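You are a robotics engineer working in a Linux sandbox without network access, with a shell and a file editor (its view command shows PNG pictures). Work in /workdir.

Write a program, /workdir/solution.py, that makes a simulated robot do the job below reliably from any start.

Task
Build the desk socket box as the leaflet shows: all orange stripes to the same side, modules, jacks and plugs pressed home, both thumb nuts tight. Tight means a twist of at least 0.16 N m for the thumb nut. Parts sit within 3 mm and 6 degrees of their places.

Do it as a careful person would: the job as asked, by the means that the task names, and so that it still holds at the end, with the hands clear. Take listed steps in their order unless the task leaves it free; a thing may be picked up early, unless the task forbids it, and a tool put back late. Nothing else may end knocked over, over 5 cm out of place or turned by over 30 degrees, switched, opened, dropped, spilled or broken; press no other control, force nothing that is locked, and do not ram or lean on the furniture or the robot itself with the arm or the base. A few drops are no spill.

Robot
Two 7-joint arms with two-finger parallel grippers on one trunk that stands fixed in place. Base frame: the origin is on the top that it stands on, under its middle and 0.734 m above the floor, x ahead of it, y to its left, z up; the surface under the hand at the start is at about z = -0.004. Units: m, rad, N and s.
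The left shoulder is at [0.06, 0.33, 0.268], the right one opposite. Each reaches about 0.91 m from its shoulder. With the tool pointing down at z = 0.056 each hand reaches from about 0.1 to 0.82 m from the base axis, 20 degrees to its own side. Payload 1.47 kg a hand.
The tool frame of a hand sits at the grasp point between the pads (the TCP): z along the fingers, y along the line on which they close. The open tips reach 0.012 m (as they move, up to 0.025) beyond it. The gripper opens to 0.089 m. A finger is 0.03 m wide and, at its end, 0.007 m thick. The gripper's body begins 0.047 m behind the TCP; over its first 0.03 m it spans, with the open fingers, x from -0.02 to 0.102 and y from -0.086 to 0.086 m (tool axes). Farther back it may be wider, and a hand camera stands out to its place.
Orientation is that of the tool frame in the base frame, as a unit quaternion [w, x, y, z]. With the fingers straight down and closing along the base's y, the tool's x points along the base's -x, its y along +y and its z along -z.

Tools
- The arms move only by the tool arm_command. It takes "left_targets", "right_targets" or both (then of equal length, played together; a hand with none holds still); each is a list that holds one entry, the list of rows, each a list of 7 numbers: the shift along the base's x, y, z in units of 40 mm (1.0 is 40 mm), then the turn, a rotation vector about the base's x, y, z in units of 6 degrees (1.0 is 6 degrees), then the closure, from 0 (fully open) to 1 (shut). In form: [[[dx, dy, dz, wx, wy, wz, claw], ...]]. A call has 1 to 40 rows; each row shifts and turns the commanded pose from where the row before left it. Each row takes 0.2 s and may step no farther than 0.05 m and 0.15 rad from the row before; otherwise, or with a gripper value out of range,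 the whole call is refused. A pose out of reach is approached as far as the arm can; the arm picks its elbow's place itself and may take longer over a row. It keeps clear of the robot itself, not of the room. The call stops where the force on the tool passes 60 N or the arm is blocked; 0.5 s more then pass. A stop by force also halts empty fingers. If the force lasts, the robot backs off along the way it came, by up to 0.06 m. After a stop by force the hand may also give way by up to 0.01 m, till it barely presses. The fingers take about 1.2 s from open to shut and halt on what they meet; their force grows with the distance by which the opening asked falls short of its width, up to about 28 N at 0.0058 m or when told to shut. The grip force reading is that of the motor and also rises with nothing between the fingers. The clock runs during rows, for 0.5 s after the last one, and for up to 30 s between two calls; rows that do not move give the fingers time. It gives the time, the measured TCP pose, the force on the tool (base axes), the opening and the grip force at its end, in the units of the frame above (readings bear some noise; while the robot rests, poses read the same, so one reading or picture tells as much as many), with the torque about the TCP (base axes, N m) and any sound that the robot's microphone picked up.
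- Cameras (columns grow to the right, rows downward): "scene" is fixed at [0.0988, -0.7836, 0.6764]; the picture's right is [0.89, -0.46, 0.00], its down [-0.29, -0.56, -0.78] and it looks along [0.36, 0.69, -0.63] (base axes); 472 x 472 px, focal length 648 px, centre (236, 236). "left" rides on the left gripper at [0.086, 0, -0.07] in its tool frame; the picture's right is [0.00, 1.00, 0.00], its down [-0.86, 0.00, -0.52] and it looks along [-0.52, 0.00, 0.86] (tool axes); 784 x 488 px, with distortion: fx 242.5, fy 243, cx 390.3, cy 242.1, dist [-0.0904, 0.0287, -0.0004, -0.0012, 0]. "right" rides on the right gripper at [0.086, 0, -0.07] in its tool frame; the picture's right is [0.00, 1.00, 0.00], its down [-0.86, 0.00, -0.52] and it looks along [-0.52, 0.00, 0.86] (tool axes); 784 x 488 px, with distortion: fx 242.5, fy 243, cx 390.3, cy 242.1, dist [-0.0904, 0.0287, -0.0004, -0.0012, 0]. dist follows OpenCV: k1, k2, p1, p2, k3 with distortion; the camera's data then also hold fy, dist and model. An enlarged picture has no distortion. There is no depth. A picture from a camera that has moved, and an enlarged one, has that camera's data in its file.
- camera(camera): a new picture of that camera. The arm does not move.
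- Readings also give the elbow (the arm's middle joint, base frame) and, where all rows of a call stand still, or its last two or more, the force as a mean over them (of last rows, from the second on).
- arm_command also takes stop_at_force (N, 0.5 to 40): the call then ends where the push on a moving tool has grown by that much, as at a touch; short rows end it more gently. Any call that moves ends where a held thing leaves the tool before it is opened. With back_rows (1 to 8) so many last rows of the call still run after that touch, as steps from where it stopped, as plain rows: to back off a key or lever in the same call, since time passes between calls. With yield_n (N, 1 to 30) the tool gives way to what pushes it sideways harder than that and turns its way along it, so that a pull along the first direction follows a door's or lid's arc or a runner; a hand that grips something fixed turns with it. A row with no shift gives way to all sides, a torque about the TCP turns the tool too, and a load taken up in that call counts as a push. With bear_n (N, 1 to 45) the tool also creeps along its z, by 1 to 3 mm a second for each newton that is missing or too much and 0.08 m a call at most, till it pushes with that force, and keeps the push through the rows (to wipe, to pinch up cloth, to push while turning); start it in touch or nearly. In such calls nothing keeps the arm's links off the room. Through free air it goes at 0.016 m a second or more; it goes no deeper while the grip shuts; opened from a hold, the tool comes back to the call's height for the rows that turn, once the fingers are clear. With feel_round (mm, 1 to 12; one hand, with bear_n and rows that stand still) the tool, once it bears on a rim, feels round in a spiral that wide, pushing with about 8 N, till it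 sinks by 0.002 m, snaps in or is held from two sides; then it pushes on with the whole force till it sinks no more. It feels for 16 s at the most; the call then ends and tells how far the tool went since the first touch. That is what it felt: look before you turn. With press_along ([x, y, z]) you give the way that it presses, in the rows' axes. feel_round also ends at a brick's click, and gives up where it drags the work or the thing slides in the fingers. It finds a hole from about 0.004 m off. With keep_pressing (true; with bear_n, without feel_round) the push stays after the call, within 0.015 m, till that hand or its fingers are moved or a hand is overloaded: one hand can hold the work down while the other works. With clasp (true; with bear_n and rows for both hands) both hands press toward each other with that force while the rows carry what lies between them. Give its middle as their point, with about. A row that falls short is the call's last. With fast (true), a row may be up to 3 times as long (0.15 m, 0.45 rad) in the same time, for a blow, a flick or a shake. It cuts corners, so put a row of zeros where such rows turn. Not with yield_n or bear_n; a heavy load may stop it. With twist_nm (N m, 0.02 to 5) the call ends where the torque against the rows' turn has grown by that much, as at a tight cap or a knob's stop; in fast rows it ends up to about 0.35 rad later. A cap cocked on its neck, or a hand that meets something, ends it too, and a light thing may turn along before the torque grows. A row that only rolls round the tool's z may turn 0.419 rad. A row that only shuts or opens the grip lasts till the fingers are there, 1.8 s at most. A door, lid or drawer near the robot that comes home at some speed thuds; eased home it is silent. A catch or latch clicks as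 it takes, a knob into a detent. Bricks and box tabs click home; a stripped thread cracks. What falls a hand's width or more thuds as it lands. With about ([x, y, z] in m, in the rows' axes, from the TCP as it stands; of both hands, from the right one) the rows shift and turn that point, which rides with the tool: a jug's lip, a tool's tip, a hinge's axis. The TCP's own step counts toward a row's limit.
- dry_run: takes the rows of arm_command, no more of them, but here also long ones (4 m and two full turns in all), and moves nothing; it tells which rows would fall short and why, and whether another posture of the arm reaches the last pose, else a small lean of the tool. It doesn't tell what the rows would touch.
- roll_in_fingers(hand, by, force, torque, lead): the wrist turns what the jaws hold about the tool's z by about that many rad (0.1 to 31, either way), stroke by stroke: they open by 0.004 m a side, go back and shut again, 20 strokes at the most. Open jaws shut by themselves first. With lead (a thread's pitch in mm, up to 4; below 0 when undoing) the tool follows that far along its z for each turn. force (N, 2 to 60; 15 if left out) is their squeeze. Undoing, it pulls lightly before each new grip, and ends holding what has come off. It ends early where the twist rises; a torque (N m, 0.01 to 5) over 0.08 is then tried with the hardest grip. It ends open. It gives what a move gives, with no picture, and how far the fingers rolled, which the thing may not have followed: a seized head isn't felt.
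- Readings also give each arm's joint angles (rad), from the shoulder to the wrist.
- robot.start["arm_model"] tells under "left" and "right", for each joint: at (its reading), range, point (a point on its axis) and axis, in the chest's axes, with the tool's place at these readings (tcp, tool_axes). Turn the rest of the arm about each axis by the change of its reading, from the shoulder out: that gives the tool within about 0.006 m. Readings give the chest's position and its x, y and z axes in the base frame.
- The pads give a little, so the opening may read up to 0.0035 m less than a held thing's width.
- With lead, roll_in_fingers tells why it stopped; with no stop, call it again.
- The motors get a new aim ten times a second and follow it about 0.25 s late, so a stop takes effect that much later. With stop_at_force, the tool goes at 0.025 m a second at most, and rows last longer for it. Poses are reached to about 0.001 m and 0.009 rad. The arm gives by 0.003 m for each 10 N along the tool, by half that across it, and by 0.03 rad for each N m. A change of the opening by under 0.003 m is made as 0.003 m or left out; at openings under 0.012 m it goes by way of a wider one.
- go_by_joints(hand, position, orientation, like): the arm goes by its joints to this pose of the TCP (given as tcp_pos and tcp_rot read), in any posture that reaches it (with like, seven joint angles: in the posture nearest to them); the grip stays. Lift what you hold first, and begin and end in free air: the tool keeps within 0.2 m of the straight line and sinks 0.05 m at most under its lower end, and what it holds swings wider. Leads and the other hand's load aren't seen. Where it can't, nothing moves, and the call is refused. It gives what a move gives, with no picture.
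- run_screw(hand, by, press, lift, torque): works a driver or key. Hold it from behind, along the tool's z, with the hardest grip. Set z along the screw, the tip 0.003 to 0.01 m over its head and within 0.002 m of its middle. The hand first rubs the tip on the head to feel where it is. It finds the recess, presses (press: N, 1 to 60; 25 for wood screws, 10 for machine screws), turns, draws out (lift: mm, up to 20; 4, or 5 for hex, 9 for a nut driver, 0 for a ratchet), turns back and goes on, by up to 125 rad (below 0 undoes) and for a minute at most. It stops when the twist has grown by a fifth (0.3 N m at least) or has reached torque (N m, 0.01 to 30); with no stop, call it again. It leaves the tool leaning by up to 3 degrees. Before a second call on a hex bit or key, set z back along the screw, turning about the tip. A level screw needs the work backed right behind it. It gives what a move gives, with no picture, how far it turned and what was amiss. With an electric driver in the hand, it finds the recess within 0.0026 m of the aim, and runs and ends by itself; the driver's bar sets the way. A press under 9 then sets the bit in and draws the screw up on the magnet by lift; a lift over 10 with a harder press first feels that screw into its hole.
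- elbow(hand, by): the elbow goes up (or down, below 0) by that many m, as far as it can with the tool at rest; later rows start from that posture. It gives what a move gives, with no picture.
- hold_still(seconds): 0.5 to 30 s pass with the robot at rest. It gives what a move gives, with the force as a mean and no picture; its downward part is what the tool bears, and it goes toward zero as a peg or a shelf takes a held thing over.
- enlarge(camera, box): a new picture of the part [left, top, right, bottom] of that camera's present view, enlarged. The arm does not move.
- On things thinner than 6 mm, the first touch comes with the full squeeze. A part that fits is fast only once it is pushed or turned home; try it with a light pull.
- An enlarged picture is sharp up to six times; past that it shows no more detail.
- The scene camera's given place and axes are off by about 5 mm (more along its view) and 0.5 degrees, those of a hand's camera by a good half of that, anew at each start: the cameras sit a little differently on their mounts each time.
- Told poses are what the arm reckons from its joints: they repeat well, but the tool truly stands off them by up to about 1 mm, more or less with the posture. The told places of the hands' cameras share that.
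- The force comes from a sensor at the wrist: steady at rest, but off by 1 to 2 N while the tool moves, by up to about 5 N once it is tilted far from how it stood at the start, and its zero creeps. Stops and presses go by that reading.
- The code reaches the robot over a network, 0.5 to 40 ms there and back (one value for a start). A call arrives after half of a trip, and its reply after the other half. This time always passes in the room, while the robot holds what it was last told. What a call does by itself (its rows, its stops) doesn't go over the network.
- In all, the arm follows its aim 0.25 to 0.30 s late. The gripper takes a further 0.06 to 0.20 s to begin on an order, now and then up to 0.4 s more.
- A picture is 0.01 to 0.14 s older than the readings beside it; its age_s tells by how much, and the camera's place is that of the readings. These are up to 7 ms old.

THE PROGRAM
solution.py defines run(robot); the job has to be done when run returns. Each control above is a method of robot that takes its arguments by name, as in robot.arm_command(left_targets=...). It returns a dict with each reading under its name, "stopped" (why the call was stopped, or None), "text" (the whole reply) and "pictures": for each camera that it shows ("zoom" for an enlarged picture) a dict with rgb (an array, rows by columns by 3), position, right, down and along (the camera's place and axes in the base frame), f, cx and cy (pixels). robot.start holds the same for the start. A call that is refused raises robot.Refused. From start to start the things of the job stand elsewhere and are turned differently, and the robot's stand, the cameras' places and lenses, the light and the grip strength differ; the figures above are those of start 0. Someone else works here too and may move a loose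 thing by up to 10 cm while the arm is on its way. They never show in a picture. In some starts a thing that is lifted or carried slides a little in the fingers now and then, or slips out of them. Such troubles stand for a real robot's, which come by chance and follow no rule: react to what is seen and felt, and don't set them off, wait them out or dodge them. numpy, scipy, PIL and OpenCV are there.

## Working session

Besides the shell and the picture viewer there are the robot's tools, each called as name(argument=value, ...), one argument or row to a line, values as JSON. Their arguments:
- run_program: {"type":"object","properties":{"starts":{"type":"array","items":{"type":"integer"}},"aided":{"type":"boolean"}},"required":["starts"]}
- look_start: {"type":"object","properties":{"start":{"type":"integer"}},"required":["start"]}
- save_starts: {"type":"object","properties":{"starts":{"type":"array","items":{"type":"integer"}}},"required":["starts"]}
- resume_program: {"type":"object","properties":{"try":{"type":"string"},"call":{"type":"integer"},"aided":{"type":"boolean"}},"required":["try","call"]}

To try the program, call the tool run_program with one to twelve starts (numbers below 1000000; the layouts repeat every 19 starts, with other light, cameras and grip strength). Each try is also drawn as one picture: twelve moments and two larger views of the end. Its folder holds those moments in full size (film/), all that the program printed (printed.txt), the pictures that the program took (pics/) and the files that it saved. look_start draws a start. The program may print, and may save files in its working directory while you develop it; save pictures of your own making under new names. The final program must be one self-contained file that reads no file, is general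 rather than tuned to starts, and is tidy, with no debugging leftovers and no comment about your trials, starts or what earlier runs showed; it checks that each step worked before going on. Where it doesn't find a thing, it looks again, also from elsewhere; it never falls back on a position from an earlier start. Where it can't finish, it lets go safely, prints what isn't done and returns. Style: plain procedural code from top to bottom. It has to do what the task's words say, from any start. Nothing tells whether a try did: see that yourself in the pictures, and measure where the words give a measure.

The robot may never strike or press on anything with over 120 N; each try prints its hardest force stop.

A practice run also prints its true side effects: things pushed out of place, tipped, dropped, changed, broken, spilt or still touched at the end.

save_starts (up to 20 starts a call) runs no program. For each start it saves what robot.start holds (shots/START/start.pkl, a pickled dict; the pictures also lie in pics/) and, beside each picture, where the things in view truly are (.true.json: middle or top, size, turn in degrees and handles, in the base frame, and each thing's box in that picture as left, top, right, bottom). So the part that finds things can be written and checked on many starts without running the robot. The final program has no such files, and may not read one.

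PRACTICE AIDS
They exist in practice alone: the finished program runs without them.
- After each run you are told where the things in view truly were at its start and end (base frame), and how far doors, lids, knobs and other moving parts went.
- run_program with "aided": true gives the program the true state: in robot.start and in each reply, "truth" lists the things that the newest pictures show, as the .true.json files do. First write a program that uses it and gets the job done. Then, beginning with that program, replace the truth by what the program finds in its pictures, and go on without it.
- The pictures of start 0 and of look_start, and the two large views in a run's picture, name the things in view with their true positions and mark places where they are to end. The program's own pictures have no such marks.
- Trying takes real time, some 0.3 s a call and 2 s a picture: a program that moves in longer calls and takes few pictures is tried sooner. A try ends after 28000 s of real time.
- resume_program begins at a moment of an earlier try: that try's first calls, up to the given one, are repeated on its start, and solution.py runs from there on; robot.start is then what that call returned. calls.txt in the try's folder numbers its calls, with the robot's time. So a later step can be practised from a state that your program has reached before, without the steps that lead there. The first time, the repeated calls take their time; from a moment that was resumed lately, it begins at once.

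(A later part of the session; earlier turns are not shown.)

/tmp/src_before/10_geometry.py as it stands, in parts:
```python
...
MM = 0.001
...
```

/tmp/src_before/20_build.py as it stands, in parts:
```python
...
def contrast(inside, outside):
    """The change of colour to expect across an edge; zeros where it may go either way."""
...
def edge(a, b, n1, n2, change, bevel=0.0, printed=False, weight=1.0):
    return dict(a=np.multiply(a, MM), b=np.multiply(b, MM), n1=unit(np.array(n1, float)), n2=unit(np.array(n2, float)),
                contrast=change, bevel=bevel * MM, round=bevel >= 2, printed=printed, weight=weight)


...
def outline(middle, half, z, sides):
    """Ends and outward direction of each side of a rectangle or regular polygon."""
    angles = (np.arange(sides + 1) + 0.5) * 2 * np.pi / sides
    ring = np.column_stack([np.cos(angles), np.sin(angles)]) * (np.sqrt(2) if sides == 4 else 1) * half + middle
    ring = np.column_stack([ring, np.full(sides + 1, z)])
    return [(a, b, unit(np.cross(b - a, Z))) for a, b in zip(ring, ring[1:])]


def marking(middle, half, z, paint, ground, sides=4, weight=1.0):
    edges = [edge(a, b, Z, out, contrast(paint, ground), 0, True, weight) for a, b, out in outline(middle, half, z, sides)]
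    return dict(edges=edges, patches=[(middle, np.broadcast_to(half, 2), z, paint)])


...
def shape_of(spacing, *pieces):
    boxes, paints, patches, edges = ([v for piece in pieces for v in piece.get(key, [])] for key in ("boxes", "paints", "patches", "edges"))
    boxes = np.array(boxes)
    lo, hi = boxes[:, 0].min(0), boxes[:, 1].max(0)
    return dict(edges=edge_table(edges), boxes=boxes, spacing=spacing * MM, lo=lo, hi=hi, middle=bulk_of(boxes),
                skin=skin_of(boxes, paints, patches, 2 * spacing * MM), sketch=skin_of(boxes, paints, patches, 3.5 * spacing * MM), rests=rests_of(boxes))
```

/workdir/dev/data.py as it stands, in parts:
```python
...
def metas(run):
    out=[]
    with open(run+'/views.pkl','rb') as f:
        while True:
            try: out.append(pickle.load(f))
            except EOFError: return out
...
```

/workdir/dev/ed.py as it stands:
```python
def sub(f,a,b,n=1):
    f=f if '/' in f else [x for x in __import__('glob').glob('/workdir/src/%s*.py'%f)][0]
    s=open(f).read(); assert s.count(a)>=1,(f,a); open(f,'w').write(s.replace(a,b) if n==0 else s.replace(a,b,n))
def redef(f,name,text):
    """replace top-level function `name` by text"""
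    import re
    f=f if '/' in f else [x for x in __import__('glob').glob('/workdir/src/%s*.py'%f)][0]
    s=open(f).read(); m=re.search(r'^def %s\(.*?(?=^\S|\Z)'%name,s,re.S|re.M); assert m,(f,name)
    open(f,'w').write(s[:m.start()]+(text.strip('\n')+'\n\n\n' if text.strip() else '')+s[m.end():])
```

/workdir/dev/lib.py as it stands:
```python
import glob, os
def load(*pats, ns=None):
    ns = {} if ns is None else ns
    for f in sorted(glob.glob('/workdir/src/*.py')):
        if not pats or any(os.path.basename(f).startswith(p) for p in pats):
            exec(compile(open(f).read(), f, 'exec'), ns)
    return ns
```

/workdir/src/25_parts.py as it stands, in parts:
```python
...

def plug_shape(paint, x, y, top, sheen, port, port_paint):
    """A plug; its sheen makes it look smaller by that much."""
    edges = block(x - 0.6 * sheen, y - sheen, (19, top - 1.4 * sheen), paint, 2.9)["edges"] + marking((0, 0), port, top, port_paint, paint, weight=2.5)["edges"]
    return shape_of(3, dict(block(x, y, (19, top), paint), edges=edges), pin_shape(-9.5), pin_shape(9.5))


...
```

run_program(
  starts=[49,50,51],
)

```text
start 49: the program ran to its end; ended at 621 s after 376 calls; force stops 0; side effects: none; picture: runs/035_start49/film.png
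truly, at the start (base frame, m): socket housing middle [0.305, -0.181, 0.025], turned 94.0 degrees; end cap middle [0.376, -0.133, 0.018], turned 1.0 degrees; end cap middle [0.272, -0.535, 0.018], turned 85.0 degrees; switch module middle [0.326, 0.067, 0.016], turned 94.0 degrees; socket module middle [0.096, 0.032, 0.014], turned 12.0 degrees; socket module middle [0.514, 0.348, 0.014], turned -153.0 degrees; charging module middle [0.502, 0.228, 0.014], turned 86.0 degrees; data module middle [0.405, 0.077, 0.014], turned -135.0 degrees; phone module middle [0.085, 0.173, 0.014], turned -81.0 degrees; network jack middle [0.437, -0.157, 0.006], turned 30.0 degrees; network jack middle [0.166, -0.13, 0.006], turned -105.0 degrees; network jack middle [0.184, 0.06, 0.006], turned 77.0 degrees; network jack middle [0.178, -0.294, 0.006], turned -119.0 degrees; tablet charger middle [0.319, -0.454, 0.011], turned -89.0 degrees; power adaptor middle [0.408, -0.239, 0.013], turned 32.0 degrees; stick light middle [0.439, -0.534, 0.037], turned -85.0 degrees
truly, at the end (base frame, m): socket housing middle [0.305, -0.181, 0.025], turned 94.0 degrees; end cap middle [0.376, -0.133, 0.018], turned 1.0 degrees; end cap middle [0.282, -0.502, 0.018], turned 85.0 degrees; switch module middle [0.296, 0.048, 0.016], turned 94.0 degrees; socket module middle [0.096, 0.032, 0.014], turned 12.0 degrees; socket module middle [0.537, 0.423, 0.014], turned -153.0 degrees; charging module middle [0.502, 0.228, 0.014], turned 86.0 degrees; data module middle [0.405, 0.077, 0.014], turned -135.0 degrees; phone module middle [0.085, 0.173, 0.014], turned -81.0 degrees; network jack middle [0.437, -0.157, 0.006], turned 30.0 degrees; network jack middle [0.195, -0.113, 0.006], turned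 -104.0 degrees; network jack middle [0.184, 0.06, 0.006], turned 77.0 degrees; network jack middle [0.468, 0.333, 0.01], turned -11.0 degrees; tablet charger middle [0.319, -0.42, 0.011], turned -89.0 degrees; power adaptor middle [0.408, -0.239, 0.013], turned 32.0 degrees; stick light middle [0.439, -0.534, 0.037], turned -85.0 degrees

start 50: the program ran to its end; ended at 592 s after 365 calls; force stops 0; side effects: none; picture: runs/035_start50/film.png
truly, at the start (base frame, m): socket housing middle [0.285, -0.006, 0.025], turned -73.0 degrees; end cap middle [0.351, -0.249, 0.018], turned 34.0 degrees; end cap middle [0.385, -0.374, 0.018], turned -139.0 degrees; switch module middle [0.411, 0.367, 0.016], turned 142.0 degrees; socket module middle [0.167, 0.517, 0.014], turned 53.0 degrees; socket module middle [0.187, 0.262, 0.014], turned -63.0 degrees; charging module middle [0.103, -0.022, 0.014], turned 158.0 degrees; data module middle [0.333, 0.356, 0.014], turned 39.0 degrees; phone module middle [0.397, 0.489, 0.014], turned -167.0 degrees; network jack middle [0.139, 0.147, 0.007], turned 124.0 degrees; network jack middle [0.347, 0.144, 0.007], turned 8.0 degrees; network jack middle [0.187, -0.082, 0.007], turned -86.0 degrees; network jack middle [0.266, 0.219, 0.007], turned -101.0 degrees; tablet charger middle [0.178, 0.013, 0.011], turned 97.0 degrees; power adaptor middle [0.482, -0.19, 0.013], turned 179.0 degrees; stick light middle [0.467, -0.333, 0.037], turned -76.0 degrees
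truly, at the end (base frame, m):

start 51: the program ran to its end; ended at 558 s after 346 calls; force stops 0; side effects: none; picture: runs/035_start51/film.png
truly, at the start (base frame, m): socket housing middle [0.321, -0.001, 0.023], turned -85.0 degrees; end cap middle [0.306, -0.243, 0.016], turned 166.0 degrees; end cap middle [0.44, -0.457, 0.016], turned -90.0 degrees; switch module middle [0.128, 0.108, 0.014], turned -37.0 degrees; socket module middle [0.429, 0.35, 0.012], turned -137.0 degrees; socket module middle [0.248, 0.317, 0.012], turned 53.0 degrees; charging module middle [0.567, 0.342, 0.012], turned 116.0 degrees; data module middle [0.33, 0.389, 0.012], turned 171.0 degrees; phone module middle [0.246, 0.468, 0.012], turned 158.0 degrees; network jack middle [0.215, 0.246, 0.004], turned -69.0 degrees; network jack middle [0.315, 0.285, 0.004], turned -165.0 degrees; network jack middle [0.166, 0.031, 0.004], turned -133.0 degrees; network jack middle [0.36, 0.24, 0.004], turned -70.0 degrees; tablet charger middle [0.101, -0.141, 0.009], turned 42.0 degrees; power adaptor middle [0.4, -0.122, 0.014], turned -23.0 degrees; stick light middle [0.464, -0.36, 0.035], turned -80.0 degrees
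truly, at the end (base frame, m): socket housing middle [0.321, -0.001, 0.023], turned -85.0 degrees; end cap middle [0.306, -0.243, 0.016], turned 166.0 degrees; end cap middle [0.416, -0.433, 0.016], turned -90.0 degrees; switch module middle [0.127, 0.108, 0.014], turned -37.0 degrees; socket module middle [0.429, 0.35, 0.012], turned -137.0 degrees; socket module middle [0.248, 0.317, 0.012], turned 53.0 degrees; charging module middle [0.567, 0.342, 0.012], turned 116.0 degrees; data module middle [0.33, 0.389, 0.012], turned 171.0 degrees; phone module middle [0.246, 0.468, 0.012], turned 158.0 degrees; network jack middle [0.215, 0.246, 0.004], turned -69.0 degrees; network jack middle [0.314, 0.284, 0.004], turned -165.0 degrees; network jack middle [0.166, 0.031, 0.004], turned -133.0 degrees; network jack middle [0.408, 0.211, 0.008], turned 24.0 degrees; tablet charger middle [0.116, -0.134, 0.009], turned 42.0 degrees; power adaptor middle [0.4, -0.122, 0.014], turned -23.0 degrees; stick light middle [0.464, -0.36, 0.035], turned -80.0 degrees
```

```bash
cd /workdir && for s in 49 50 51; do echo == $s; dev/T 035_start$s 0 700 110 | grep -E "drag |dragged|SETBACK|UP|WANTED|BACK|FETCHED|inspect|put down|heard" | sed -E 's/inspect ([a-z ]+) -> [a-z ]+ ([0-9.]+) [0-9.]+ [0-9.]+ (\[[^]]*\]).*/i \2 \3/' | cut -d' ' -f2- | tr '\n' ';' | sed 's/;drag /\ndrag /g; s/;UP/\nUP/g;s/;BACK/\nBACK/g' ; echo; done
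```

```text
== 49
i 0.94 [0.04 0.16 0.06]
drag charger [0. 0.03 0.] [0.50 -0.07 -0.27] [0. 0.3 0.7]
drag down [-0.1 -0.7 4.5];dragged [1.40 34.22 -0.07] [0.5 -1.2 3.5];i 0.92 [0.10 0.08 0.07];i 0.99 [-0.20 0.16 0.19]
drag red socket module [-0.01 -0.03 0.] [-0.41 0.30 -7.27] [-0.4 0.2 0.]
drag down [-0.2 0.4 0.1];dragged [-18.71 -29.79 -9.87] [0.2 0.2 -0.1];SETBACK the red socket module isn't where it was {p22};i 0.84 [0.33 0.06 0.26]
drag green jack [0.03 0.01 0.] [0.18 -0.39 0.28] [-0.3 -0.1 0.8]
drag down [-1.3 -0.4 5.8];dragged [30.38 18.20 -0.11] [-1.3 0. 6.];i 0.80 [-0.23 0.17 0.00];i 0.88 [-0.04 0.29 -1.30]
drag thumb nut [-0.01 0.03 0.] [1.24 -0.26 1.87] [0.1 0.2 0.2]
drag down [-0.4 -0.2 3.3];dragged [-16.86 29.33 2.07] [1. -0.4 2.9];i 0.91 [-0.17 0.03 -0.36];i 0.89 [-0.29 0.12 -0.26]
drag end cap [0.00 0.03 0.] [0.75 -0.45 0.48] [0. 0.2 0.1]
drag down [0.4 0.1 3.9];dragged [10.95 32.24 0.08] [0.2 -0.6 3.];i 0.95 [-0.09 0.04 -0.01];i 0.95 [0.10 -0.06 -0.19]
drag switch module [-0.03 -0.01 0.] [-0.14 0.10 -2.01] [-0.1 0.2 0.1]
drag down [-0.1 -0.4 3.5];dragged [-29.14 -16.89 -2.31] [1. 0.2 3.3];i 0.92 [-0.03 0.24 -0.28];i 0.93 [-0.22 -0.04 -0.49]
UP thumb nut [-0.00 0.00 1.];i 0.99 [-0.08 -0.10 -0.01];put down thumb nut 1.44 [0.1 0.3 -0.3];WANTED [-0.75 0. 0.65];i 0.85 [-0.00 0.12 0.60]
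UP thumb nut [-0.75 0.01 0.65];i 0.86 [0.05 0.56 0.57];put down thumb nut 0.81 [-0.3 0.4 0.5];WANTED [-1. 0. 0.];i 0.66 [1.52 -0.85 1.03]
UP thumb nut [-1. 0.00 0.02];i 0.70 [-5.06 -18.57 0.90];SETBACK the thumb nut needs another grasp;i 0.64 [4.60 19.19 0.38]
UP thumb nut [-0.62 -0.77 -0.03];i 0.71 [-5.64 -19.41 -0.52];SETBACK the thumb nut needs another grasp;i 0.59 [4.61 19.76 0.70]
UP thumb nut [-0.62 -0.77 -0.03];i 0.67 [-5.89 -19.96 -1.01];SETBACK the thumb nut needs another grasp
BACK;i 0.81 [4.92 19.03 0.74];SETBACK the thumb nut needs another grasp;i 0.64 [0.14 0.05 0.23];SETBACK can't see how the thumb nut sits in the fingers;put down thumb nut 1.19 [-0.7 0.4 -0.2];i 0.74 [-0.16 -0.63 0.74];put down thumb nut 1.16 [-0.7 0.7 0.7];i 0.77 [0.30 0.71 1.04];FETCHED;put down thumb nut -0.52 [0.1 0.5 0.];i 0.63 [-0.73 -0.24 -0.63]
UP red jack [0.99 -0.00 0.08];i 0.59 [0.07 0.20 -0.];put down red jack -1.20 [-0.3 0.2 0.5];WANTED [0. 0. 1.];i 0.76 [0.26 0.17 -0.95]
UP red jack [0.00 -0.00 1.];i 0.87 [-0.25 0.08 0.15];put down red jack -1.70 [-1. 0.8 1.] {p95};WANTED [0. 0.99 0.09];i 0.82 [-0.14 -0.15 0.22]
UP red jack [0.00 0.99 0.10];i 0.95 [0.36 -0.63 0.63];put down red jack 3.54 [-2.3 1. 1.7];WANTED [0. 0. -1.];i 0.89 [0.05 -0.00 -0.22]
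UP red jack [0.00 0.01 -1.]
BACK;i 0.84 [1.24 0.09 0.42];put down red jack 15.40 [-2.5 0.3 1.5];i 0.99 [0.09 -0.06 -0.07];put down red jack 0.18 [-0.8 -0.1 -0.1];i 0.87 [0.07 -0.05 -0.14];FETCHED;put down red jack -0.80 [-0.4 0.6 0.4];
== 50
i 0.82 [0.04 0.30 1.57]
drag charger [0.01 -0.03 0.] [0.18 -0.79 -0.99] [-0.3 -0.1 0.9]
drag down [-1.5 -0.2 4.6];dragged [18.38 -30.09 -0.89] [-0.9 0.8 5.2];i 0.87 [-0.01 -0.17 0.69];i 0.89 [0.29 0.02 0.09]
drag red socket module [0.01 -0.03 0.] [0.32 0.76 -0.09] [0.5 -1.4 0.1]
drag down [-0.9 -1.3 8.1];dragged [18.52 -29.63 -0.09] [-0.2 0.7 6.7];i 0.88 [0.07 -0.01 0.16];i 0.94 [-0.03 0.12 0.42]
drag green jack [-0. -0.03 0.] [0.88 0.05 -0.56] [-0.1 -0.4 1.]
drag down [-1.6 0.4 5.5];dragged [0.78 -1.34 -0.66] [-0.8 0.4 3.5];i 0.84 [0.08 -0.01 0.18];i 0.87 [-0.1 0.02 -0.17]
drag thumb nut [-0. -0.03 0.] [0.33 0.36 1.13] [-0.1 -0.5 0.9]
drag down [-1.9 0.9 5.5];dragged [0.63 -33.53 0.93] [0.4 3.1 6.2];i 0.95 [0.06 -0.07 0.14];i 0.82 [0.04 0.01 0.54]
drag end cap [0. 0.03 0.] [0.86 0.07 0.05] [0.3 -0.3 0.3]
drag down [-1.8 0.2 5.4];dragged [2.16 34.17 -0.24] [0. -0.8 4.3];i 0.84 [-0.09 -0.06 0.25];i 0.92 [-0.20 0.36 0.01]
drag switch module [0.03 -0.01 0.] [0.20 -1.04 -2.35] [-0.1 -0.4 0.8]
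drag down [-0.1 -0.6 4.6];dragged [30.10 -17.74 -2.45] [-0.3 0.5 4.8];i 0.88 [0.08 -0.01 0.18];i 0.95 [-0.08 -0.02 0.11]
UP thumb nut [0. 0.00 1.];i 0.96 [-0.11 0.15 0.09];put down thumb nut 1.35 [0.1 -0.2 0.2];WANTED [-0.75 0. 0.65];i 0.79 [-0.06 -0.22 0.70]
UP thumb nut [-0.75 -0.02 0.65];i 0.53 [-0.67 -0.28 0.68];put down thumb nut 0.19 [0.4 0.1 0.3];WANTED [-1. 0. 0.];i 0.63 [1.89 0.37 -0.11]
UP thumb nut [-0.75 -0.65 -0.00];i 0.61 [-0.08 -0.26 0.39];put down thumb nut 1.67 [0.2 -0.2 0.1];WANTED [1. 0. 0.];i 0.52 [-0.02 0.12 0.29]
UP thumb nut [1. 0.01 -0.01];i 0.63 [0.19 -0.53 1.45];put down thumb nut 6.29 [0.4 -0.3 0.4];WANTED [0. 0. -1.];i 0.59 [0.02 -0.12 -1.40]
UP thumb nut [0.01 -0.01 1.];SETBACK the thumb nut isn't where it was {p70}
BACK;i 0.82 [0.97 0.69 -5.32];FETCHED;put down thumb nut -2.66 [0.3 -0.4 -0.3] {p76};i 0.71 [-0.76 0.23 0.09]
UP red jack [0.99 -0.00 0.09];i 0.89 [0.08 0.21 1.07];put down red jack 0.52 [0.3 -1.6 1.4];WANTED [0. 0. 1.];i 0.82 [-0.37 0.32 1.04]
UP red jack [-0.00 -0.00 1.];i 0.88 [0.56 -0.07 0.49];put down red jack -1.15 [0.1 -0.7 0.];WANTED [0. 0.99 0.09];i 0.85 [-0.30 -0.18 0.09]
UP red jack [-0.00 0.99 0.12];i 0.99 [0. 0.81 0.33];put down red jack 1.85 [0.4 -0.5 0.];WANTED [0. 0. -1.];i 0.87 [-0.12 -0.00 -0.04]
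UP red jack [-0.00 -0.01 -1.]
BACK;i 0.78 [0.85 0.33 0.41];put down red jack 15.48 [0. -0.7 -0.6];i 0.75 [-0.26 0.47 0.19];SETBACK the red jack needs another grasp;i 0.91 [0.06 -0.34 0.41];put down red jack -1.09 [0.1 -0.4 0.1];i 0.94 [0.08 0.05 0.39];FETCHED;put down red jack -0.53 [0.5 0. 0.2];
== 51
i 0.72 [0.14 0.04 0.30]
drag charger [0.03 0.01 0.] [0.77 -0.50 0.20] [0. 0. 0.3]
drag down [-0.5 1.8 5.];dragged [22.67 12.99 2.10] [0.4 0.1 0.1];i 0.80 [0.23 0.50 0.40];i 0.94 [0.2 -0.00 0.23]
drag red socket module [0.03 0.01 0.] [0.09 0.55 0.52] [0.6 -0.1 0.8]
drag down [-0.7 -0.7 7.];dragged [2.09 2.25 0.42] [-1.4 1.7 6.2];i 0.97 [0.25 0.19 0.25];i 0.63 [-0.01 -0.18 -0.64]
drag green jack [-0.00 -0.03 0.] [0.48 0.09 0.59] [0.6 -0.3 0.2]
drag down [0.5 1.9 4.6];dragged [0.28 -3.10 0.39] [0.5 0.4 3.];i 0.76 [0.28 -0.28 -0.21];i 0.97 [0.06 0.07 -0.17]
drag thumb nut [-0.01 0.03 0.] [-0.06 0.25 1.61] [-0.1 -0.3 1.]
drag down [-1.8 -0.8 7.5];dragged [-18.16 29.85 -0.68] [-0.2 -0.5 -0.1];SETBACK the thumb nut isn't where it was {p29};i 0.95 [0.10 0.03 -0.32]
drag end cap [-0.02 0.02 0.] [-0.27 0.16 1.04] [-0.1 -0.5 0.1]
drag down [-2. 0.3 4.6];dragged [-23.97 23.96 1.14] [0.9 -1.7 3.];i 0.86 [0.13 -0.14 0.33];i 0.9 [-0.07 -0.04 -0.25]
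drag switch module [0.03 -0.00 0.] [0.48 -0.14 -1.60] [0.3 1. 5.7]
drag down [1.1 2.1 6.9];dragged [2.78 -1.74 -1.90] [0.8 -0.7 3.6];i 0.98 [0.10 -0.16 -0.24];i 0.78 [0.14 0.13 0.24]
UP thumb nut [0. 0.01 1.];i 0.65 [-0.00 0.19 0.14];put down thumb nut 2.96 [0. -0.4 0.2];WANTED [0.75 0. 0.65];i 0.64 [0.08 0.34 1.19]
UP thumb nut [0.74 -0.01 0.66];i 0.52 [-0.15 -2.10 0.04];put down thumb nut 0.51 [0.1 0.2 0.];WANTED [-1. 0. 0.];i 0.52 [-0.79 0.78 -0.20]
UP thumb nut [-1. 0. -0.];i 0.60 [-4.77 19.15 0.45];SETBACK the thumb nut needs another grasp;i 0.54 [5.04 -19.62 0.17]
UP thumb nut [0.70 0.70 -0.02];i 0.54 [0.23 -0.03 0.96];put down thumb nut 5.09 [-0.1 -0.1 0.6];WANTED [0. 0. -1.];i 0.67 [-0.17 2.19 -4.87]
UP thumb nut [0.18 0.09 0.97];SETBACK found no way to carry the thumb nut
BACK;i 0.64 [0.37 -0.62 -0.00];FETCHED;put down thumb nut -3.73 [0.2 0. -0.2] {p69};i 0.77 [-0.27 -0.00 1.23]
UP red jack [0.99 0.00 0.06];i 0.95 [0.18 -0.25 0.36];put down red jack 4.35 [0.3 0.3 1.2];WANTED [0. 0. -1.];i 0.81 [1.25 0.48 0.55]
UP red jack [-0.03 -0.02 -0.99]
BACK;i 0.86 [0.70 0.82 0.43];put down red jack 15.13 [0.7 0.4 1.3];i 0.96 [-0.53 0.38 1.06];SETBACK the red jack needs another grasp;i 0.83 [-0.02 0.71 -1.19];SETBACK the fingers missed the red jack;i 0.97 [-0.06 0.15 0.82];put down red jack 0.36 [0.2 -0.5 0.4];i 0.84 [-0.06 -0.08 0.21];FETCHED;put down red jack -0.60 [0. 0.1 1.2];
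```

```bash
cd /workdir && grep -h -A3 "drag down" runs/035_start51/log.txt | grep ">>" | cut -c1-260; sed -n 1,88p src/25_parts.py | grep -n -i -B1 -A7 "nut" ; cat src/20_build.py; grep -h -B2 "inspect thumb" runs/035_start*/log.txt | grep -c picture; for s in 49 50 51; do dev/T 035_start$s 0 700 60 | grep "inspect thumb" | sed 's/.*{p//; s/}//' | tr '\n' ' '; echo; done
```

```text
  97.4   >> stopped in row 12 (left hand): the force on the tool changed by as much as was asked; the commanded pose now lies on the row's line, as far along as the tool got
 113.8   >> stopped in row 5 (left hand): the force on the tool changed by as much as was asked; the commanded pose now lies on the row's line, as far along as the tool got
 130.7   >> stopped in row 3 (left hand): the force on the tool changed by as much as was asked; the commanded pose now lies on the row's line, as far along as the tool got
 193.8   >> stopped in row 3 (left hand): the force on the tool changed by as much as was asked; the commanded pose now lies on the row's line, as far along as the tool got
72-    "end cap": cap_shape(),
73:    "thumb nut": shape_of(3, disc(12.5, (6, 14), "brass"), disc(6.5, (0, 6), "brass"), marking((0, 0), 3.4, 14, "hole", "brass", 12)),
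74-    "charger": plug_shape("white", 18, 13, 61, 0.1, (4.3, 1.55), "hole"),
75-    "adaptor": plug_shape("black", 20, 15, 69, 0.4, (4.8, 2), "white"),
76-    "stick light": light_shape(),
77-}
78-
79-
80-def kind(paints, lies, grip, turns, entry, proud, guided):
# ---------------------------------------------------------------- shapes, in millimetres

PAINT = dict(desk=(110, 110, 110), steel=(150, 150, 150), grey=(85, 85, 88), white=(190, 190, 185), black=(38, 38, 38),
             hole=(10, 10, 10), orange=(190, 95, 35), red=(160, 48, 48), blue=(42, 70, 135), yellow=(185, 150, 35),
             green=(50, 120, 55), purple=(88, 50, 135), brass=(180, 135, 40), wood=(185, 140, 80), pin=(150, 150, 150), print=(190, 190, 185))


def contrast(inside, outside):
    """The change of colour to expect across an edge; zeros where it may go either way."""
    a, b = np.array(PAINT[inside], float), np.array(PAINT[outside], float)
    tint = (a - a.mean()) / (a.mean() + 30) - (b - b.mean()) / (b.mean() + 30)
    if np.linalg.norm(tint) > 0.25:
        return unit(tint) * 1.3
    return np.sign(a.mean() - b.mean()) * np.full(3, 0.45) * (abs(np.log(a.mean() / b.mean())) > 0.8)


def edge(a, b, n1, n2, change, bevel=0.0, printed=False, weight=1.0):
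    return dict(a=np.multiply(a, MM), b=np.multiply(b, MM), n1=unit(np.array(n1, float)), n2=unit(np.array(n2, float)),
                contrast=change, bevel=bevel * MM, round=bevel >= 2, printed=printed, weight=weight)


def block(x, y, z, paint, bevel=0.0, behind="desk", weight=1.0):
    """A box from its three spans; a single number stands for a span either way from zero."""
    lo, hi = np.array([(-s, s) if np.isscalar(s) else s for s in (x, y, z)], float).T
    edges, axes = [], np.eye(3)
    for i, s, t in itertools.product(range(3), (-1, 1), (-1, 1)):
        j, k = (i + 1) % 3, (i + 2) % 3
        if hi[i] - lo[i] > 2 * bevel + 1.5:
            at = (lo + hi) / 2 + (s * axes[j] + t * axes[k]) * (hi - lo) / 2
            half = axes[i] * ((hi[i] - lo[i]) / 2 - bevel - 0.3)
            edges.append(edge(at - half, at + half, s * axes[j], t * axes[k], contrast(paint, behind), bevel, False, weight))
    return dict(boxes=[np.array([lo, hi]) * MM], paints=[paint], edges=edges)


def outline(middle, half, z, sides):
    """Ends and outward direction of each side of a rectangle or regular polygon."""
    angles = (np.arange(sides + 1) + 0.5) * 2 * np.pi / sides
    ring = np.column_stack([np.cos(angles), np.sin(angles)]) * (np.sqrt(2) if sides == 4 else 1) * half + middle
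    ring = np.column_stack([ring, np.full(sides + 1, z)])
    return [(a, b, unit(np.cross(b - a, Z))) for a, b in zip(ring, ring[1:])]


def marking(middle, half, z, paint, ground, sides=4, weight=1.0):
    edges = [edge(a, b, Z, out, contrast(paint, ground), 0, True, weight) for a, b, out in outline(middle, half, z, sides)]
    return dict(edges=edges, patches=[(middle, np.broadcast_to(half, 2), z, paint)])


def opening(middle, half, z, chamfer, paint, ground, sides=4, weight=1.0):
    """A hole in a top face, with the outer and the inner edge of its chamfer."""
    edges = [edge(a, b, Z, out, np.zeros(3), 0, True, 0.5 * weight) for a, b, out in outline(middle, np.add(half, chamfer), z, sides)]
    edges += [edge(a, b, Z - 1.3 * out, out, contrast(paint, ground), 0, True, weight) for a, b, out in outline(middle, half, z - chamfer, sides)]
    return dict(edges=edges, patches=[(middle, np.broadcast_to(half, 2), z, paint)])


def disc(radius, z, paint, sides=12):
    edges = [edge(a, b, face, out, contrast(paint, "desk"))
             for height, face in zip(z, (-Z, Z)) for a, b, out in outline((0, 0), radius, height, sides)]
    ring = outline((0, 0), radius, z[0], sides)
    edges += [edge(b, b + Z * (z[1] - z[0]), n1, n2, contrast(paint, "desk"), weight=0.5)
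              for (_, b, n1), (_, _, n2) in zip(ring, ring[1:] + ring[:1])]
    boxes = [np.array([[-a, -b, z[0]], [a, b, z[1]]]) * MM for a, b in radius * np.array([[0.87, 0.5], [0.5, 0.87]])]
    return dict(boxes=boxes, paints=[paint] * 2, edges=edges)


def grid(lo, hi, step):
    """Points evenly spread through a box, about a step apart."""
    counts = np.maximum(1, np.round(np.subtract(hi, lo) / step)).astype(int)
    return np.array(list(itertools.product(*[a + (b - a) * (np.arange(n) + 0.5) / n for a, b, n in zip(lo, hi, counts)])))


def skin_of(boxes, paints, patches, step):
    """Points on a shape's surface, with their normals, paints and weights; printed patches count extra."""
    skin = []
    for box, paint in zip(boxes, paints):
        for axis, end in itertools.product(range(3), (0, 1)):
            face, normal = box.copy(), np.eye(3)[axis] * (2 * end - 1)
            face[:, axis] = box[end, axis]
            points = grid(*face, step)
            area = np.prod(np.delete(box[1] - box[0], axis)) / len(points)
            for p in points:
                covered = ((p + 1e-4 * normal > boxes[:, 0]) & (p + 1e-4 * normal < boxes[:, 1])).all(1).any()
                printed = any((np.abs(p / MM - (*middle, z)) < (*(half + 1), 0.1)).all() for middle, half, z, _ in patches)
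                if not covered and not printed and paint != "pin":
                    skin.append((p, normal, list(PAINT).index(paint), area))
    for middle, half, z, paint in patches:
        points = grid((*(middle - 0.8 * half), z), (*(middle + 0.8 * half), z), step / MM) * MM
        skin += [(p, Z, list(PAINT).index(paint), 3 * np.prod(2 * half * MM) / len(points)) for p in points]
    return dict(zip(("points", "normals", "paints", "areas"), map(np.array, zip(*skin))))


def bulk_of(boxes):
    return np.average(boxes.mean(1), 0, np.prod(boxes[:, 1] - boxes[:, 0], 1))


def rests_of(boxes):
    """The poses in which a solid of these boxes lies steadily on a level top at height zero."""
    faces = np.unique(ConvexHull(np.vstack([corners(*box) for box in boxes])).equations.round(6), axis=0)
    centre, rests = bulk_of(boxes), []
    for normal, offset in zip(faces[:, :3], faces[:, 3]):
        sideways = unit(np.cross(normal, X if abs(normal[0]) < 0.8 else Y))
        axes = np.array([np.cross(sideways, -normal), sideways, -normal])
        feet = centre - (normal @ centre + offset) * normal + 1.2 * MM * np.vstack([axes[:2], -axes[:2]])
        if (feet @ faces[:, :3].T + faces[:, 3]).max() < 1e-5 and -offset - normal @ centre < 0.03:
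            rests.append(pose(axes, (0, 0, -offset)))
    return sorted(rests, key=lambda t: -t[2, 2])


def edge_table(edges):
    return {key: np.array([e[key] for e in edges]) for key in edges[0]}


def shape_of(spacing, *pieces):
    boxes, paints, patches, edges = ([v for piece in pieces for v in piece.get(key, [])] for key in ("boxes", "paints", "patches", "edges"))
    boxes = np.array(boxes)
    lo, hi = boxes[:, 0].min(0), boxes[:, 1].max(0)
    return dict(edges=edge_table(edges), boxes=boxes, spacing=spacing * MM, lo=lo, hi=hi, middle=bulk_of(boxes),
                skin=skin_of(boxes, paints, patches, 2 * spacing * MM), sketch=skin_of(boxes, paints, patches, 3.5 * spacing * MM), rests=rests_of(boxes))
39
27,28 29,30 39,40 41,42 46,47 48,49 53,54 55,56 57,58 59,60 61,62 63,64 65,66 67,68 72,73 77,78 
28,29 30,31 40,41 42,43 47,48 49,50 54,55 56,57 61,62 63,64 68,69 72,73 
27,28 38,39 40,41 45,46 47,48 52,53 54,55 56,57 58,59 63,64 65,66 
```

```bash
cd /workdir && cat src/30_fit.py
```

```text
# ---------------------------------------------------------------- fitting a shape to a picture

def camera_pose(picture):
    return pose(nearest_turn(np.transpose([picture["right"], picture["down"], picture["along"]])), picture["position"])


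def make_view(picture, camera):
    """An enlarged picture, balanced so that the grey desk top is neutral, with its camera."""
    rgb = np.asarray(picture["rgb"], np.float32)
    few = rgb[::6, ::6].reshape(-1, 3)
    tint = np.log((few + 4) / (few.mean(1, keepdims=True) + 4))
    plain = (np.abs(tint).max(1) < 0.2) & (few.mean(1) > 35) & (few.max(1) < 250)
    if plain.mean() > 0.1:
        rgb = rgb * np.exp(-np.median(tint[plain], 0)).astype(np.float32)
    levels = [cv2.GaussianBlur(rgb, (0, 0), 0.7)]
    for _ in range(3):
        levels.append(cv2.pyrDown(levels[-1]))
    return dict(levels=levels, camera=camera, f=float(picture["f"]), size=np.array(rgb.shape[1::-1]),
                centre=np.array([picture["cx"], picture["cy"]]) - 0.5, screens=[], frames=np.zeros((0, 2, 2)))


def project(view, points):
    c = apply(inverse(view["camera"]), points)
    return c[..., :2] / np.maximum(c[..., 2:], 0.01) * view["f"] + view["centre"]


def onto_level(view, pixels, z):
    """Where the rays of these pixels meet the level plane at height z."""
    rays = np.concatenate([(pixels - view["centre"]) / view["f"], np.ones_like(pixels[..., :1])], -1)
    rays = rays @ view["camera"][:3, :3].T
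    eye = view["camera"][:3, 3]
    return eye + rays * (z - eye[2]) / np.minimum(rays[..., 2:], -0.05)


def colours_at(view, pixels, level=0):
    at = (pixels / 2 ** level).astype(np.float32).reshape(len(pixels), -1, 2)
    found = cv2.remap(view["levels"][level], at, None, cv2.INTER_LINEAR, borderMode=cv2.BORDER_REPLICATE)
    return found.reshape(pixels.shape[:-1] + (3,))


def hidden(points, eye, t, boxes, grow):
    """Which points are hidden from the eye by the boxes of a shape at pose t."""
    back = inverse(t)
    start, towards = apply(back, points), apply(back, eye) - apply(back, points)
    length = np.linalg.norm(towards, axis=1, keepdims=True)
    rate = length / np.where(np.abs(towards) < 1e-9, 1e-9, towards)
    a = (boxes[None, :, 0] - grow - start[:, None]) * rate[:, None]
    b = (boxes[None, :, 1] + grow - start[:, None]) * rate[:, None]
    enter, leave = np.minimum(a, b).max(2), np.maximum(a, b).min(2)
    return ((leave > np.maximum(enter, 2.5 * MM if grow < 0 else 0)) & (enter < length)).any(1)


def set_screens(view, screens):
    """Tells the view which boxes, each with its pose, may hide things, and notes where they are in the picture."""
    ends = np.array([apply(t, corners(box[0] - 3 * MM, box[1] + 3 * MM)) for t, box in screens])
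    ahead = apply(inverse(view["camera"]), ends)[..., 2] > 0.01
    pixels = project(view, ends)
    view.update(screens=screens, frames=np.stack([pixels.min(1), pixels.max(1)], 1))
    view["frames"][~ahead.all(1)] = (0, 0), view["size"]
    view["frames"][~ahead.any(1)] = -np.inf


def unscreened(view, points, grow=0.5 * MM):
    """Which points lie in the picture with nothing known before them."""
    pixels, frames = project(view, points), view["frames"]
    good = ((pixels > 3) & (pixels < view["size"] - 4)).all(1)
    for i in np.nonzero(((frames[:, 0] < pixels.max(0)) & (frames[:, 1] > pixels.min(0))).all(1))[0]:
        near = good & ((pixels > frames[i, 0]) & (pixels < frames[i, 1])).all(1)
        if near.any():
            good[near] = ~hidden(points[near], view["camera"][:3, 3], view["screens"][i][0], view["screens"][i][1][None], grow)
    return good


def visible_points(view, shape, t, points):
    return unscreened(view, points) & ~hidden(points, view["camera"][:3, 3], t, shape["boxes"], -0.4 * MM)


def edge_samples(view, shape, t, about, spacing):
    """Points on the visible edges, with their outward normals and their rates of motion along these."""
    e, eye, r = shape["edges"], view["camera"][:3, 3], t[:3, :3]
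    count = np.maximum(1, np.round(np.linalg.norm(e["b"] - e["a"], axis=1) / spacing)).astype(int)
    k = np.repeat(np.arange(len(count)), count)
    s = (np.arange(len(k)) - np.repeat(np.cumsum(count) - count, count) + 0.5) / count[k]
    points = apply(t, e["a"][k] + (e["b"] - e["a"])[k] * s[:, None])
    along, n1, n2 = unit(e["b"] - e["a"])[k] @ r.T, e["n1"][k] @ r.T, e["n2"][k] @ r.T
    ray = unit(eye - points)
    f1, f2, printed = (n1 * ray).sum(1), (n2 * ray).sum(1), e["printed"][k]
    crease = (np.minimum(f1, f2) > 0) & ~printed
    side = unit(np.cross(ray, along))
    side *= np.where((side * np.where(printed[:, None], n2, n1 + n2)).sum(1) < 0, -1, 1)[:, None]
    good = np.where(printed, f1 > 0.15, np.where(crease, (np.minimum(f1, f2) > 0.2) & ~e["round"][k], np.maximum(f1, f2) > 0))
    good &= (np.abs((ray * along).sum(1)) < 0.97) & visible_points(view, shape, t, points)
    points = points + e["bevel"][k, None] * (np.where(crease[:, None], unit(n1 + n2), side) - n1 - n2)
    points, along, side, crease, k, s = (v[good] for v in (points, along, side, crease, k, s))
    pixels = project(view, points)
    tangent = unit(project(view, points + 1e-4 * along) - pixels)
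    normal = tangent[:, ::-1] * [-1, 1]
    rate = ((project(view, points + 1e-4 * side) - pixels) * normal).sum(1, keepdims=True) / 1e-4
    pull = side * np.abs(rate)
    return dict(pixels=pixels, tangent=tangent, normal=normal * np.sign(rate), scale=np.abs(rate[:, 0]),
                rates=np.hstack([pull, np.cross(points - about, pull)]), points=points, edge=k, at=s,
                contrast=e["contrast"][k] * ~crease[:, None], weight=e["weight"][k] * np.where(crease, 0.5, 1))


def edge_strength(view, samples, reach, step, spacing):
    """How much the picture looks like each edge, at steps along its normal; from 0 to 1."""
    level = int(np.clip(np.floor(np.log2(max(step, 1)) + 0.3), 0, 3))
    offsets = np.arange(-reach - 1, reach + 2) * step
    width = np.minimum(samples["scale"] * spacing * 0.3, 6 * step)[:, None, None]
    line = samples["pixels"][:, None] + offsets[None, :, None] * samples["normal"][:, None]
    rgb = sum(colours_at(view, line + j * width * samples["tangent"][:, None], level) for j in (-1, 0, 1)) / 3
    light = cv2.blur(rgb.mean(2), (7, 1))[:, 1:-1, None] + 15
    slope = (rgb[:, :-2] - rgb[:, 2:]) / light
    signed, size = np.maximum((slope * samples["contrast"][:, None]).sum(2), 0), 0.7 * np.linalg.norm(slope, axis=2)
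    strength = np.where(samples["contrast"].any(1)[:, None], np.sqrt(signed * np.maximum(signed, np.minimum(size, 4 * signed))), size)
    return strength / (strength + 0.15)


def search_pose(view, shape, t, about, span, spacing, tries):
    """The best of many poses within span (three shifts, three turns) of t, and its score."""
    samples = edge_samples(view, shape, t, about, spacing)
    if len(samples["pixels"]) < 6:
        return t, 0.0
    steps = SPREAD[:tries] * span
    moves = steps @ samples["rates"].T
    step = max(1.0, np.percentile(np.abs(moves[:50]), 80) / 5)
    reach = int(np.abs(moves).max() / step) + 2
    strength = edge_strength(view, samples, reach, step, spacing).astype(np.float32)
    strength = cv2.GaussianBlur(strength, (5, 1), 0.8) - 0.5 * cv2.blur(strength, (13, 1))
    found = strength[np.arange(len(strength)), np.rint(moves / step).astype(int) + reach]
    scores = found @ samples["weight"] / samples["weight"].sum() - 0.01 * (SPREAD[:tries] ** 2).mean(1)
    best = int(np.argmax(scores))
    return nudged(t, steps[best], about), float(scores[best])


def edge_offsets(view, samples, gate, spacing):
    """How far, in pixels, the nearest fitting edge of the picture lies from each sample, and its strength."""
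    gate = max(2.0, gate * np.median(samples["scale"]))
    reach = int(gate) + 2
    strength = edge_strength(view, samples, reach, 1.0, spacing)
    offsets = np.arange(1 - reach, reach)
    before, middle, after = strength[:, :-2], strength[:, 1:-1], strength[:, 2:]
    peaks = middle * ((middle >= before) & (middle > after)) * np.exp(-(offsets / gate) ** 2)
    i, j = np.arange(len(peaks)), peaks.argmax(1)
    a, b, c = (v[i, j] / (1.001 - v[i, j]) for v in (before, middle, after))
    return offsets[j] + np.clip(0.5 * (a - c) / np.minimum(a - 2 * b + c, -1e-6), -0.5, 0.5), middle[i, j] * (peaks[i, j] > 0)


def polish_pose(views, shapes, t, about, sigma, prior, spacing, gates):
    """Least squares on the edges in all views, held to the prior pose by sigma; also the share of edges met."""
    share = 0.0
    for gate in gates:
        rates, offsets, weights, total = [], [], [], 0.0
        for view, shape in zip(views, shapes):
            samples = edge_samples(view, shape, t, apply(t, about), spacing)
            if len(samples["pixels"]) < 4:
                continue
            offset, strength = edge_offsets(view, samples, gate, spacing)
            noise = np.maximum(0.4 * gate * samples["scale"], 0.8)
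            rates.append(samples["rates"] / noise[:, None])
            offsets.append(offset / noise)
            weights.append(samples["weight"] * np.clip((strength - 0.08) / 0.3, 0, 1))
            total += samples["weight"].sum()
        if not rates:
            return t, 0.0
        rates, offsets, weights = np.vstack(rates), np.concatenate(offsets), np.concatenate(weights)
        away = np.concatenate([apply(t, about) - apply(prior, about), turn_between(prior, t)])
        step = np.zeros(6)
        for _ in range(4):
            w = weights / (1 + (offsets - rates @ step) ** 2) ** 1.5
            step = np.linalg.solve(rates.T * w @ rates + np.diag(sigma ** -2.0), rates.T * w @ offsets - away / sigma ** 2)
        share = float(weights @ (np.abs(offsets - rates @ step) < 1.6) / total)
        t = nudged(t, step, apply(t, about))
    return t, share


def fit_pose(view, shape, guess, span, sigma=None):
    """The pose of a shape within about span of the guess, and the share of its edges that were found."""
    span = np.asarray(span, float)
    sigma = np.maximum(span if sigma is None else np.asarray(sigma, float), 1e-5)
    t, about, spacing = guess, shape["middle"], shape["spacing"]
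    pixel = np.linalg.norm(apply(t, about) - view["camera"][:3, 3]) / view["f"]
    while True:
        t, _ = search_pose(view, shape, t, apply(t, about), span, 1.5 * spacing, 2500)
        if span[:3].max() < max(1.6 * MM, 4 * pixel):
            break
        span = span * 0.4
    return polish_pose([view], [shape], t, about, sigma, guess, spacing, (0.7 * MM, 0.5 * MM, 0.35 * MM))


SPREAD = np.vstack([np.zeros(6), 2 * qmc.Halton(6, seed=0).random(4000) - 1])
```

```bash
cd /workdir && dev/V 035_start49 4 0.42 42 49 54 56 58 035_start50 50 57 62 69 73 035_start51 57 64
```

```text
(no output)
```

View /workdir/v/a.png

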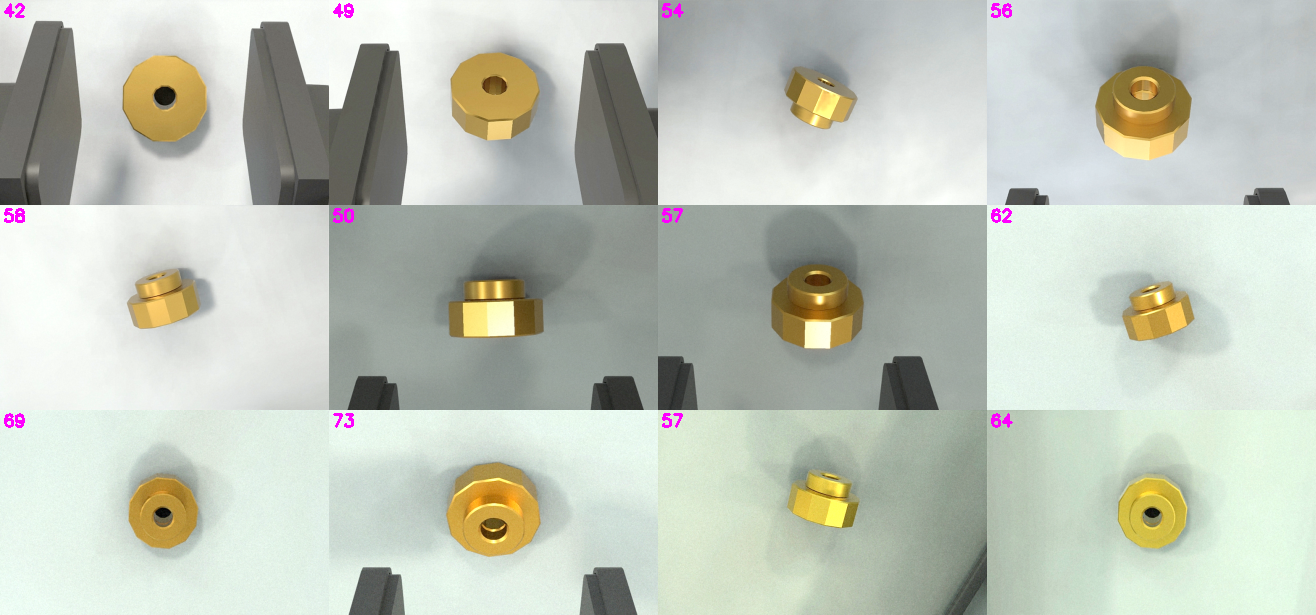

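```bash
cd /workdir && cat > /tmp/e.py <<'E'
exec(open('/workdir/dev/ed.py').read())
redef('20','disc','''
def disc(radius, z, paint, behind="desk", smooth=False):
    """A prism of twelve sides; a smooth one stands for a cylinder."""
    edges = [edge(a, b, face, out, contrast(paint, behind))
             for height, face in zip(z, (-Z, Z)) for a, b, out in outline((0, 0), radius, height, 12)]
    ring = outline((0, 0), radius, z[0], 12)
    edges += [dict(edge(b, b + Z * (z[1] - z[0]), n1, n2, contrast(paint, behind), weight=0.5), round=smooth)
              for (_, b, n1), (_, _, n2) in zip(ring, ring[1:] + ring[:1])]
    boxes = [np.array([[-a, -b, z[0]], [a, b, z[1]]]) * MM for a, b in radius * np.array([[0.87, 0.5], [0.5, 0.87]])]
    return dict(boxes=boxes, paints=[paint] * 2, edges=edges)
''')
sub('25','''shape_of(3, disc(12.5, (6, 14), "brass"), disc(6.5, (0, 6), "brass"), marking((0, 0), 3.4, 14, "hole", "brass", 12))''','nut_shape()')
sub('25','def plug_shape(','''def nut_shape():
    bore = [edge(a, b, face, out, np.zeros(3), 0, True) for z, face in ((0, -Z), (14, Z)) for a, b, out in outline((0, 0), 3.4, z, 12)]
    return shape_of(3, disc(12.5, (6, 14), "brass"), disc(6.5, (0, 6), "brass", "brass", True), dict(marking((0, 0), 3.4, 14, "hole", "brass"), edges=bore))


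def plug_shape(''')
E
python3 /tmp/e.py; grep -n "disc(" src/*.py | cut -c1-200; python3 - <<'E'
import pickle
exec(open('/workdir/dev/data.py').read())
m=metas('/workdir/runs/035_start49')[41]; print({k:type(v) for k,v in m.items()})
E
```

```text
src/20_build.py:55:def disc(radius, z, paint, behind="desk", smooth=False):
src/25_parts.py:39:    return shape_of(3, disc(12.5, (6, 14), "brass"), disc(6.5, (0, 6), "brass", "brass", True), dict(marking((0, 0), 3.4, 14, "hole", "brass"), edges=bore))
{'hand': <class 'str'>, 't': <class 'float'>, 'width': <class 'float'>, 'q': <class 'numpy.ndarray'>, 'tool': <class 'numpy.ndarray'>, 'camera': <class 'numpy.ndarray'>, 'told': <class 'numpy.ndarray'>, 'desk': <class 'numpy.float64'>, 'in_hand': <class 'NoneType'>, 'held': <class 'NoneType'>, 'hand_camera': <class 'numpy.ndarray'>, 'picture': <class 'dict'>, 'things': <class 'list'>}
```

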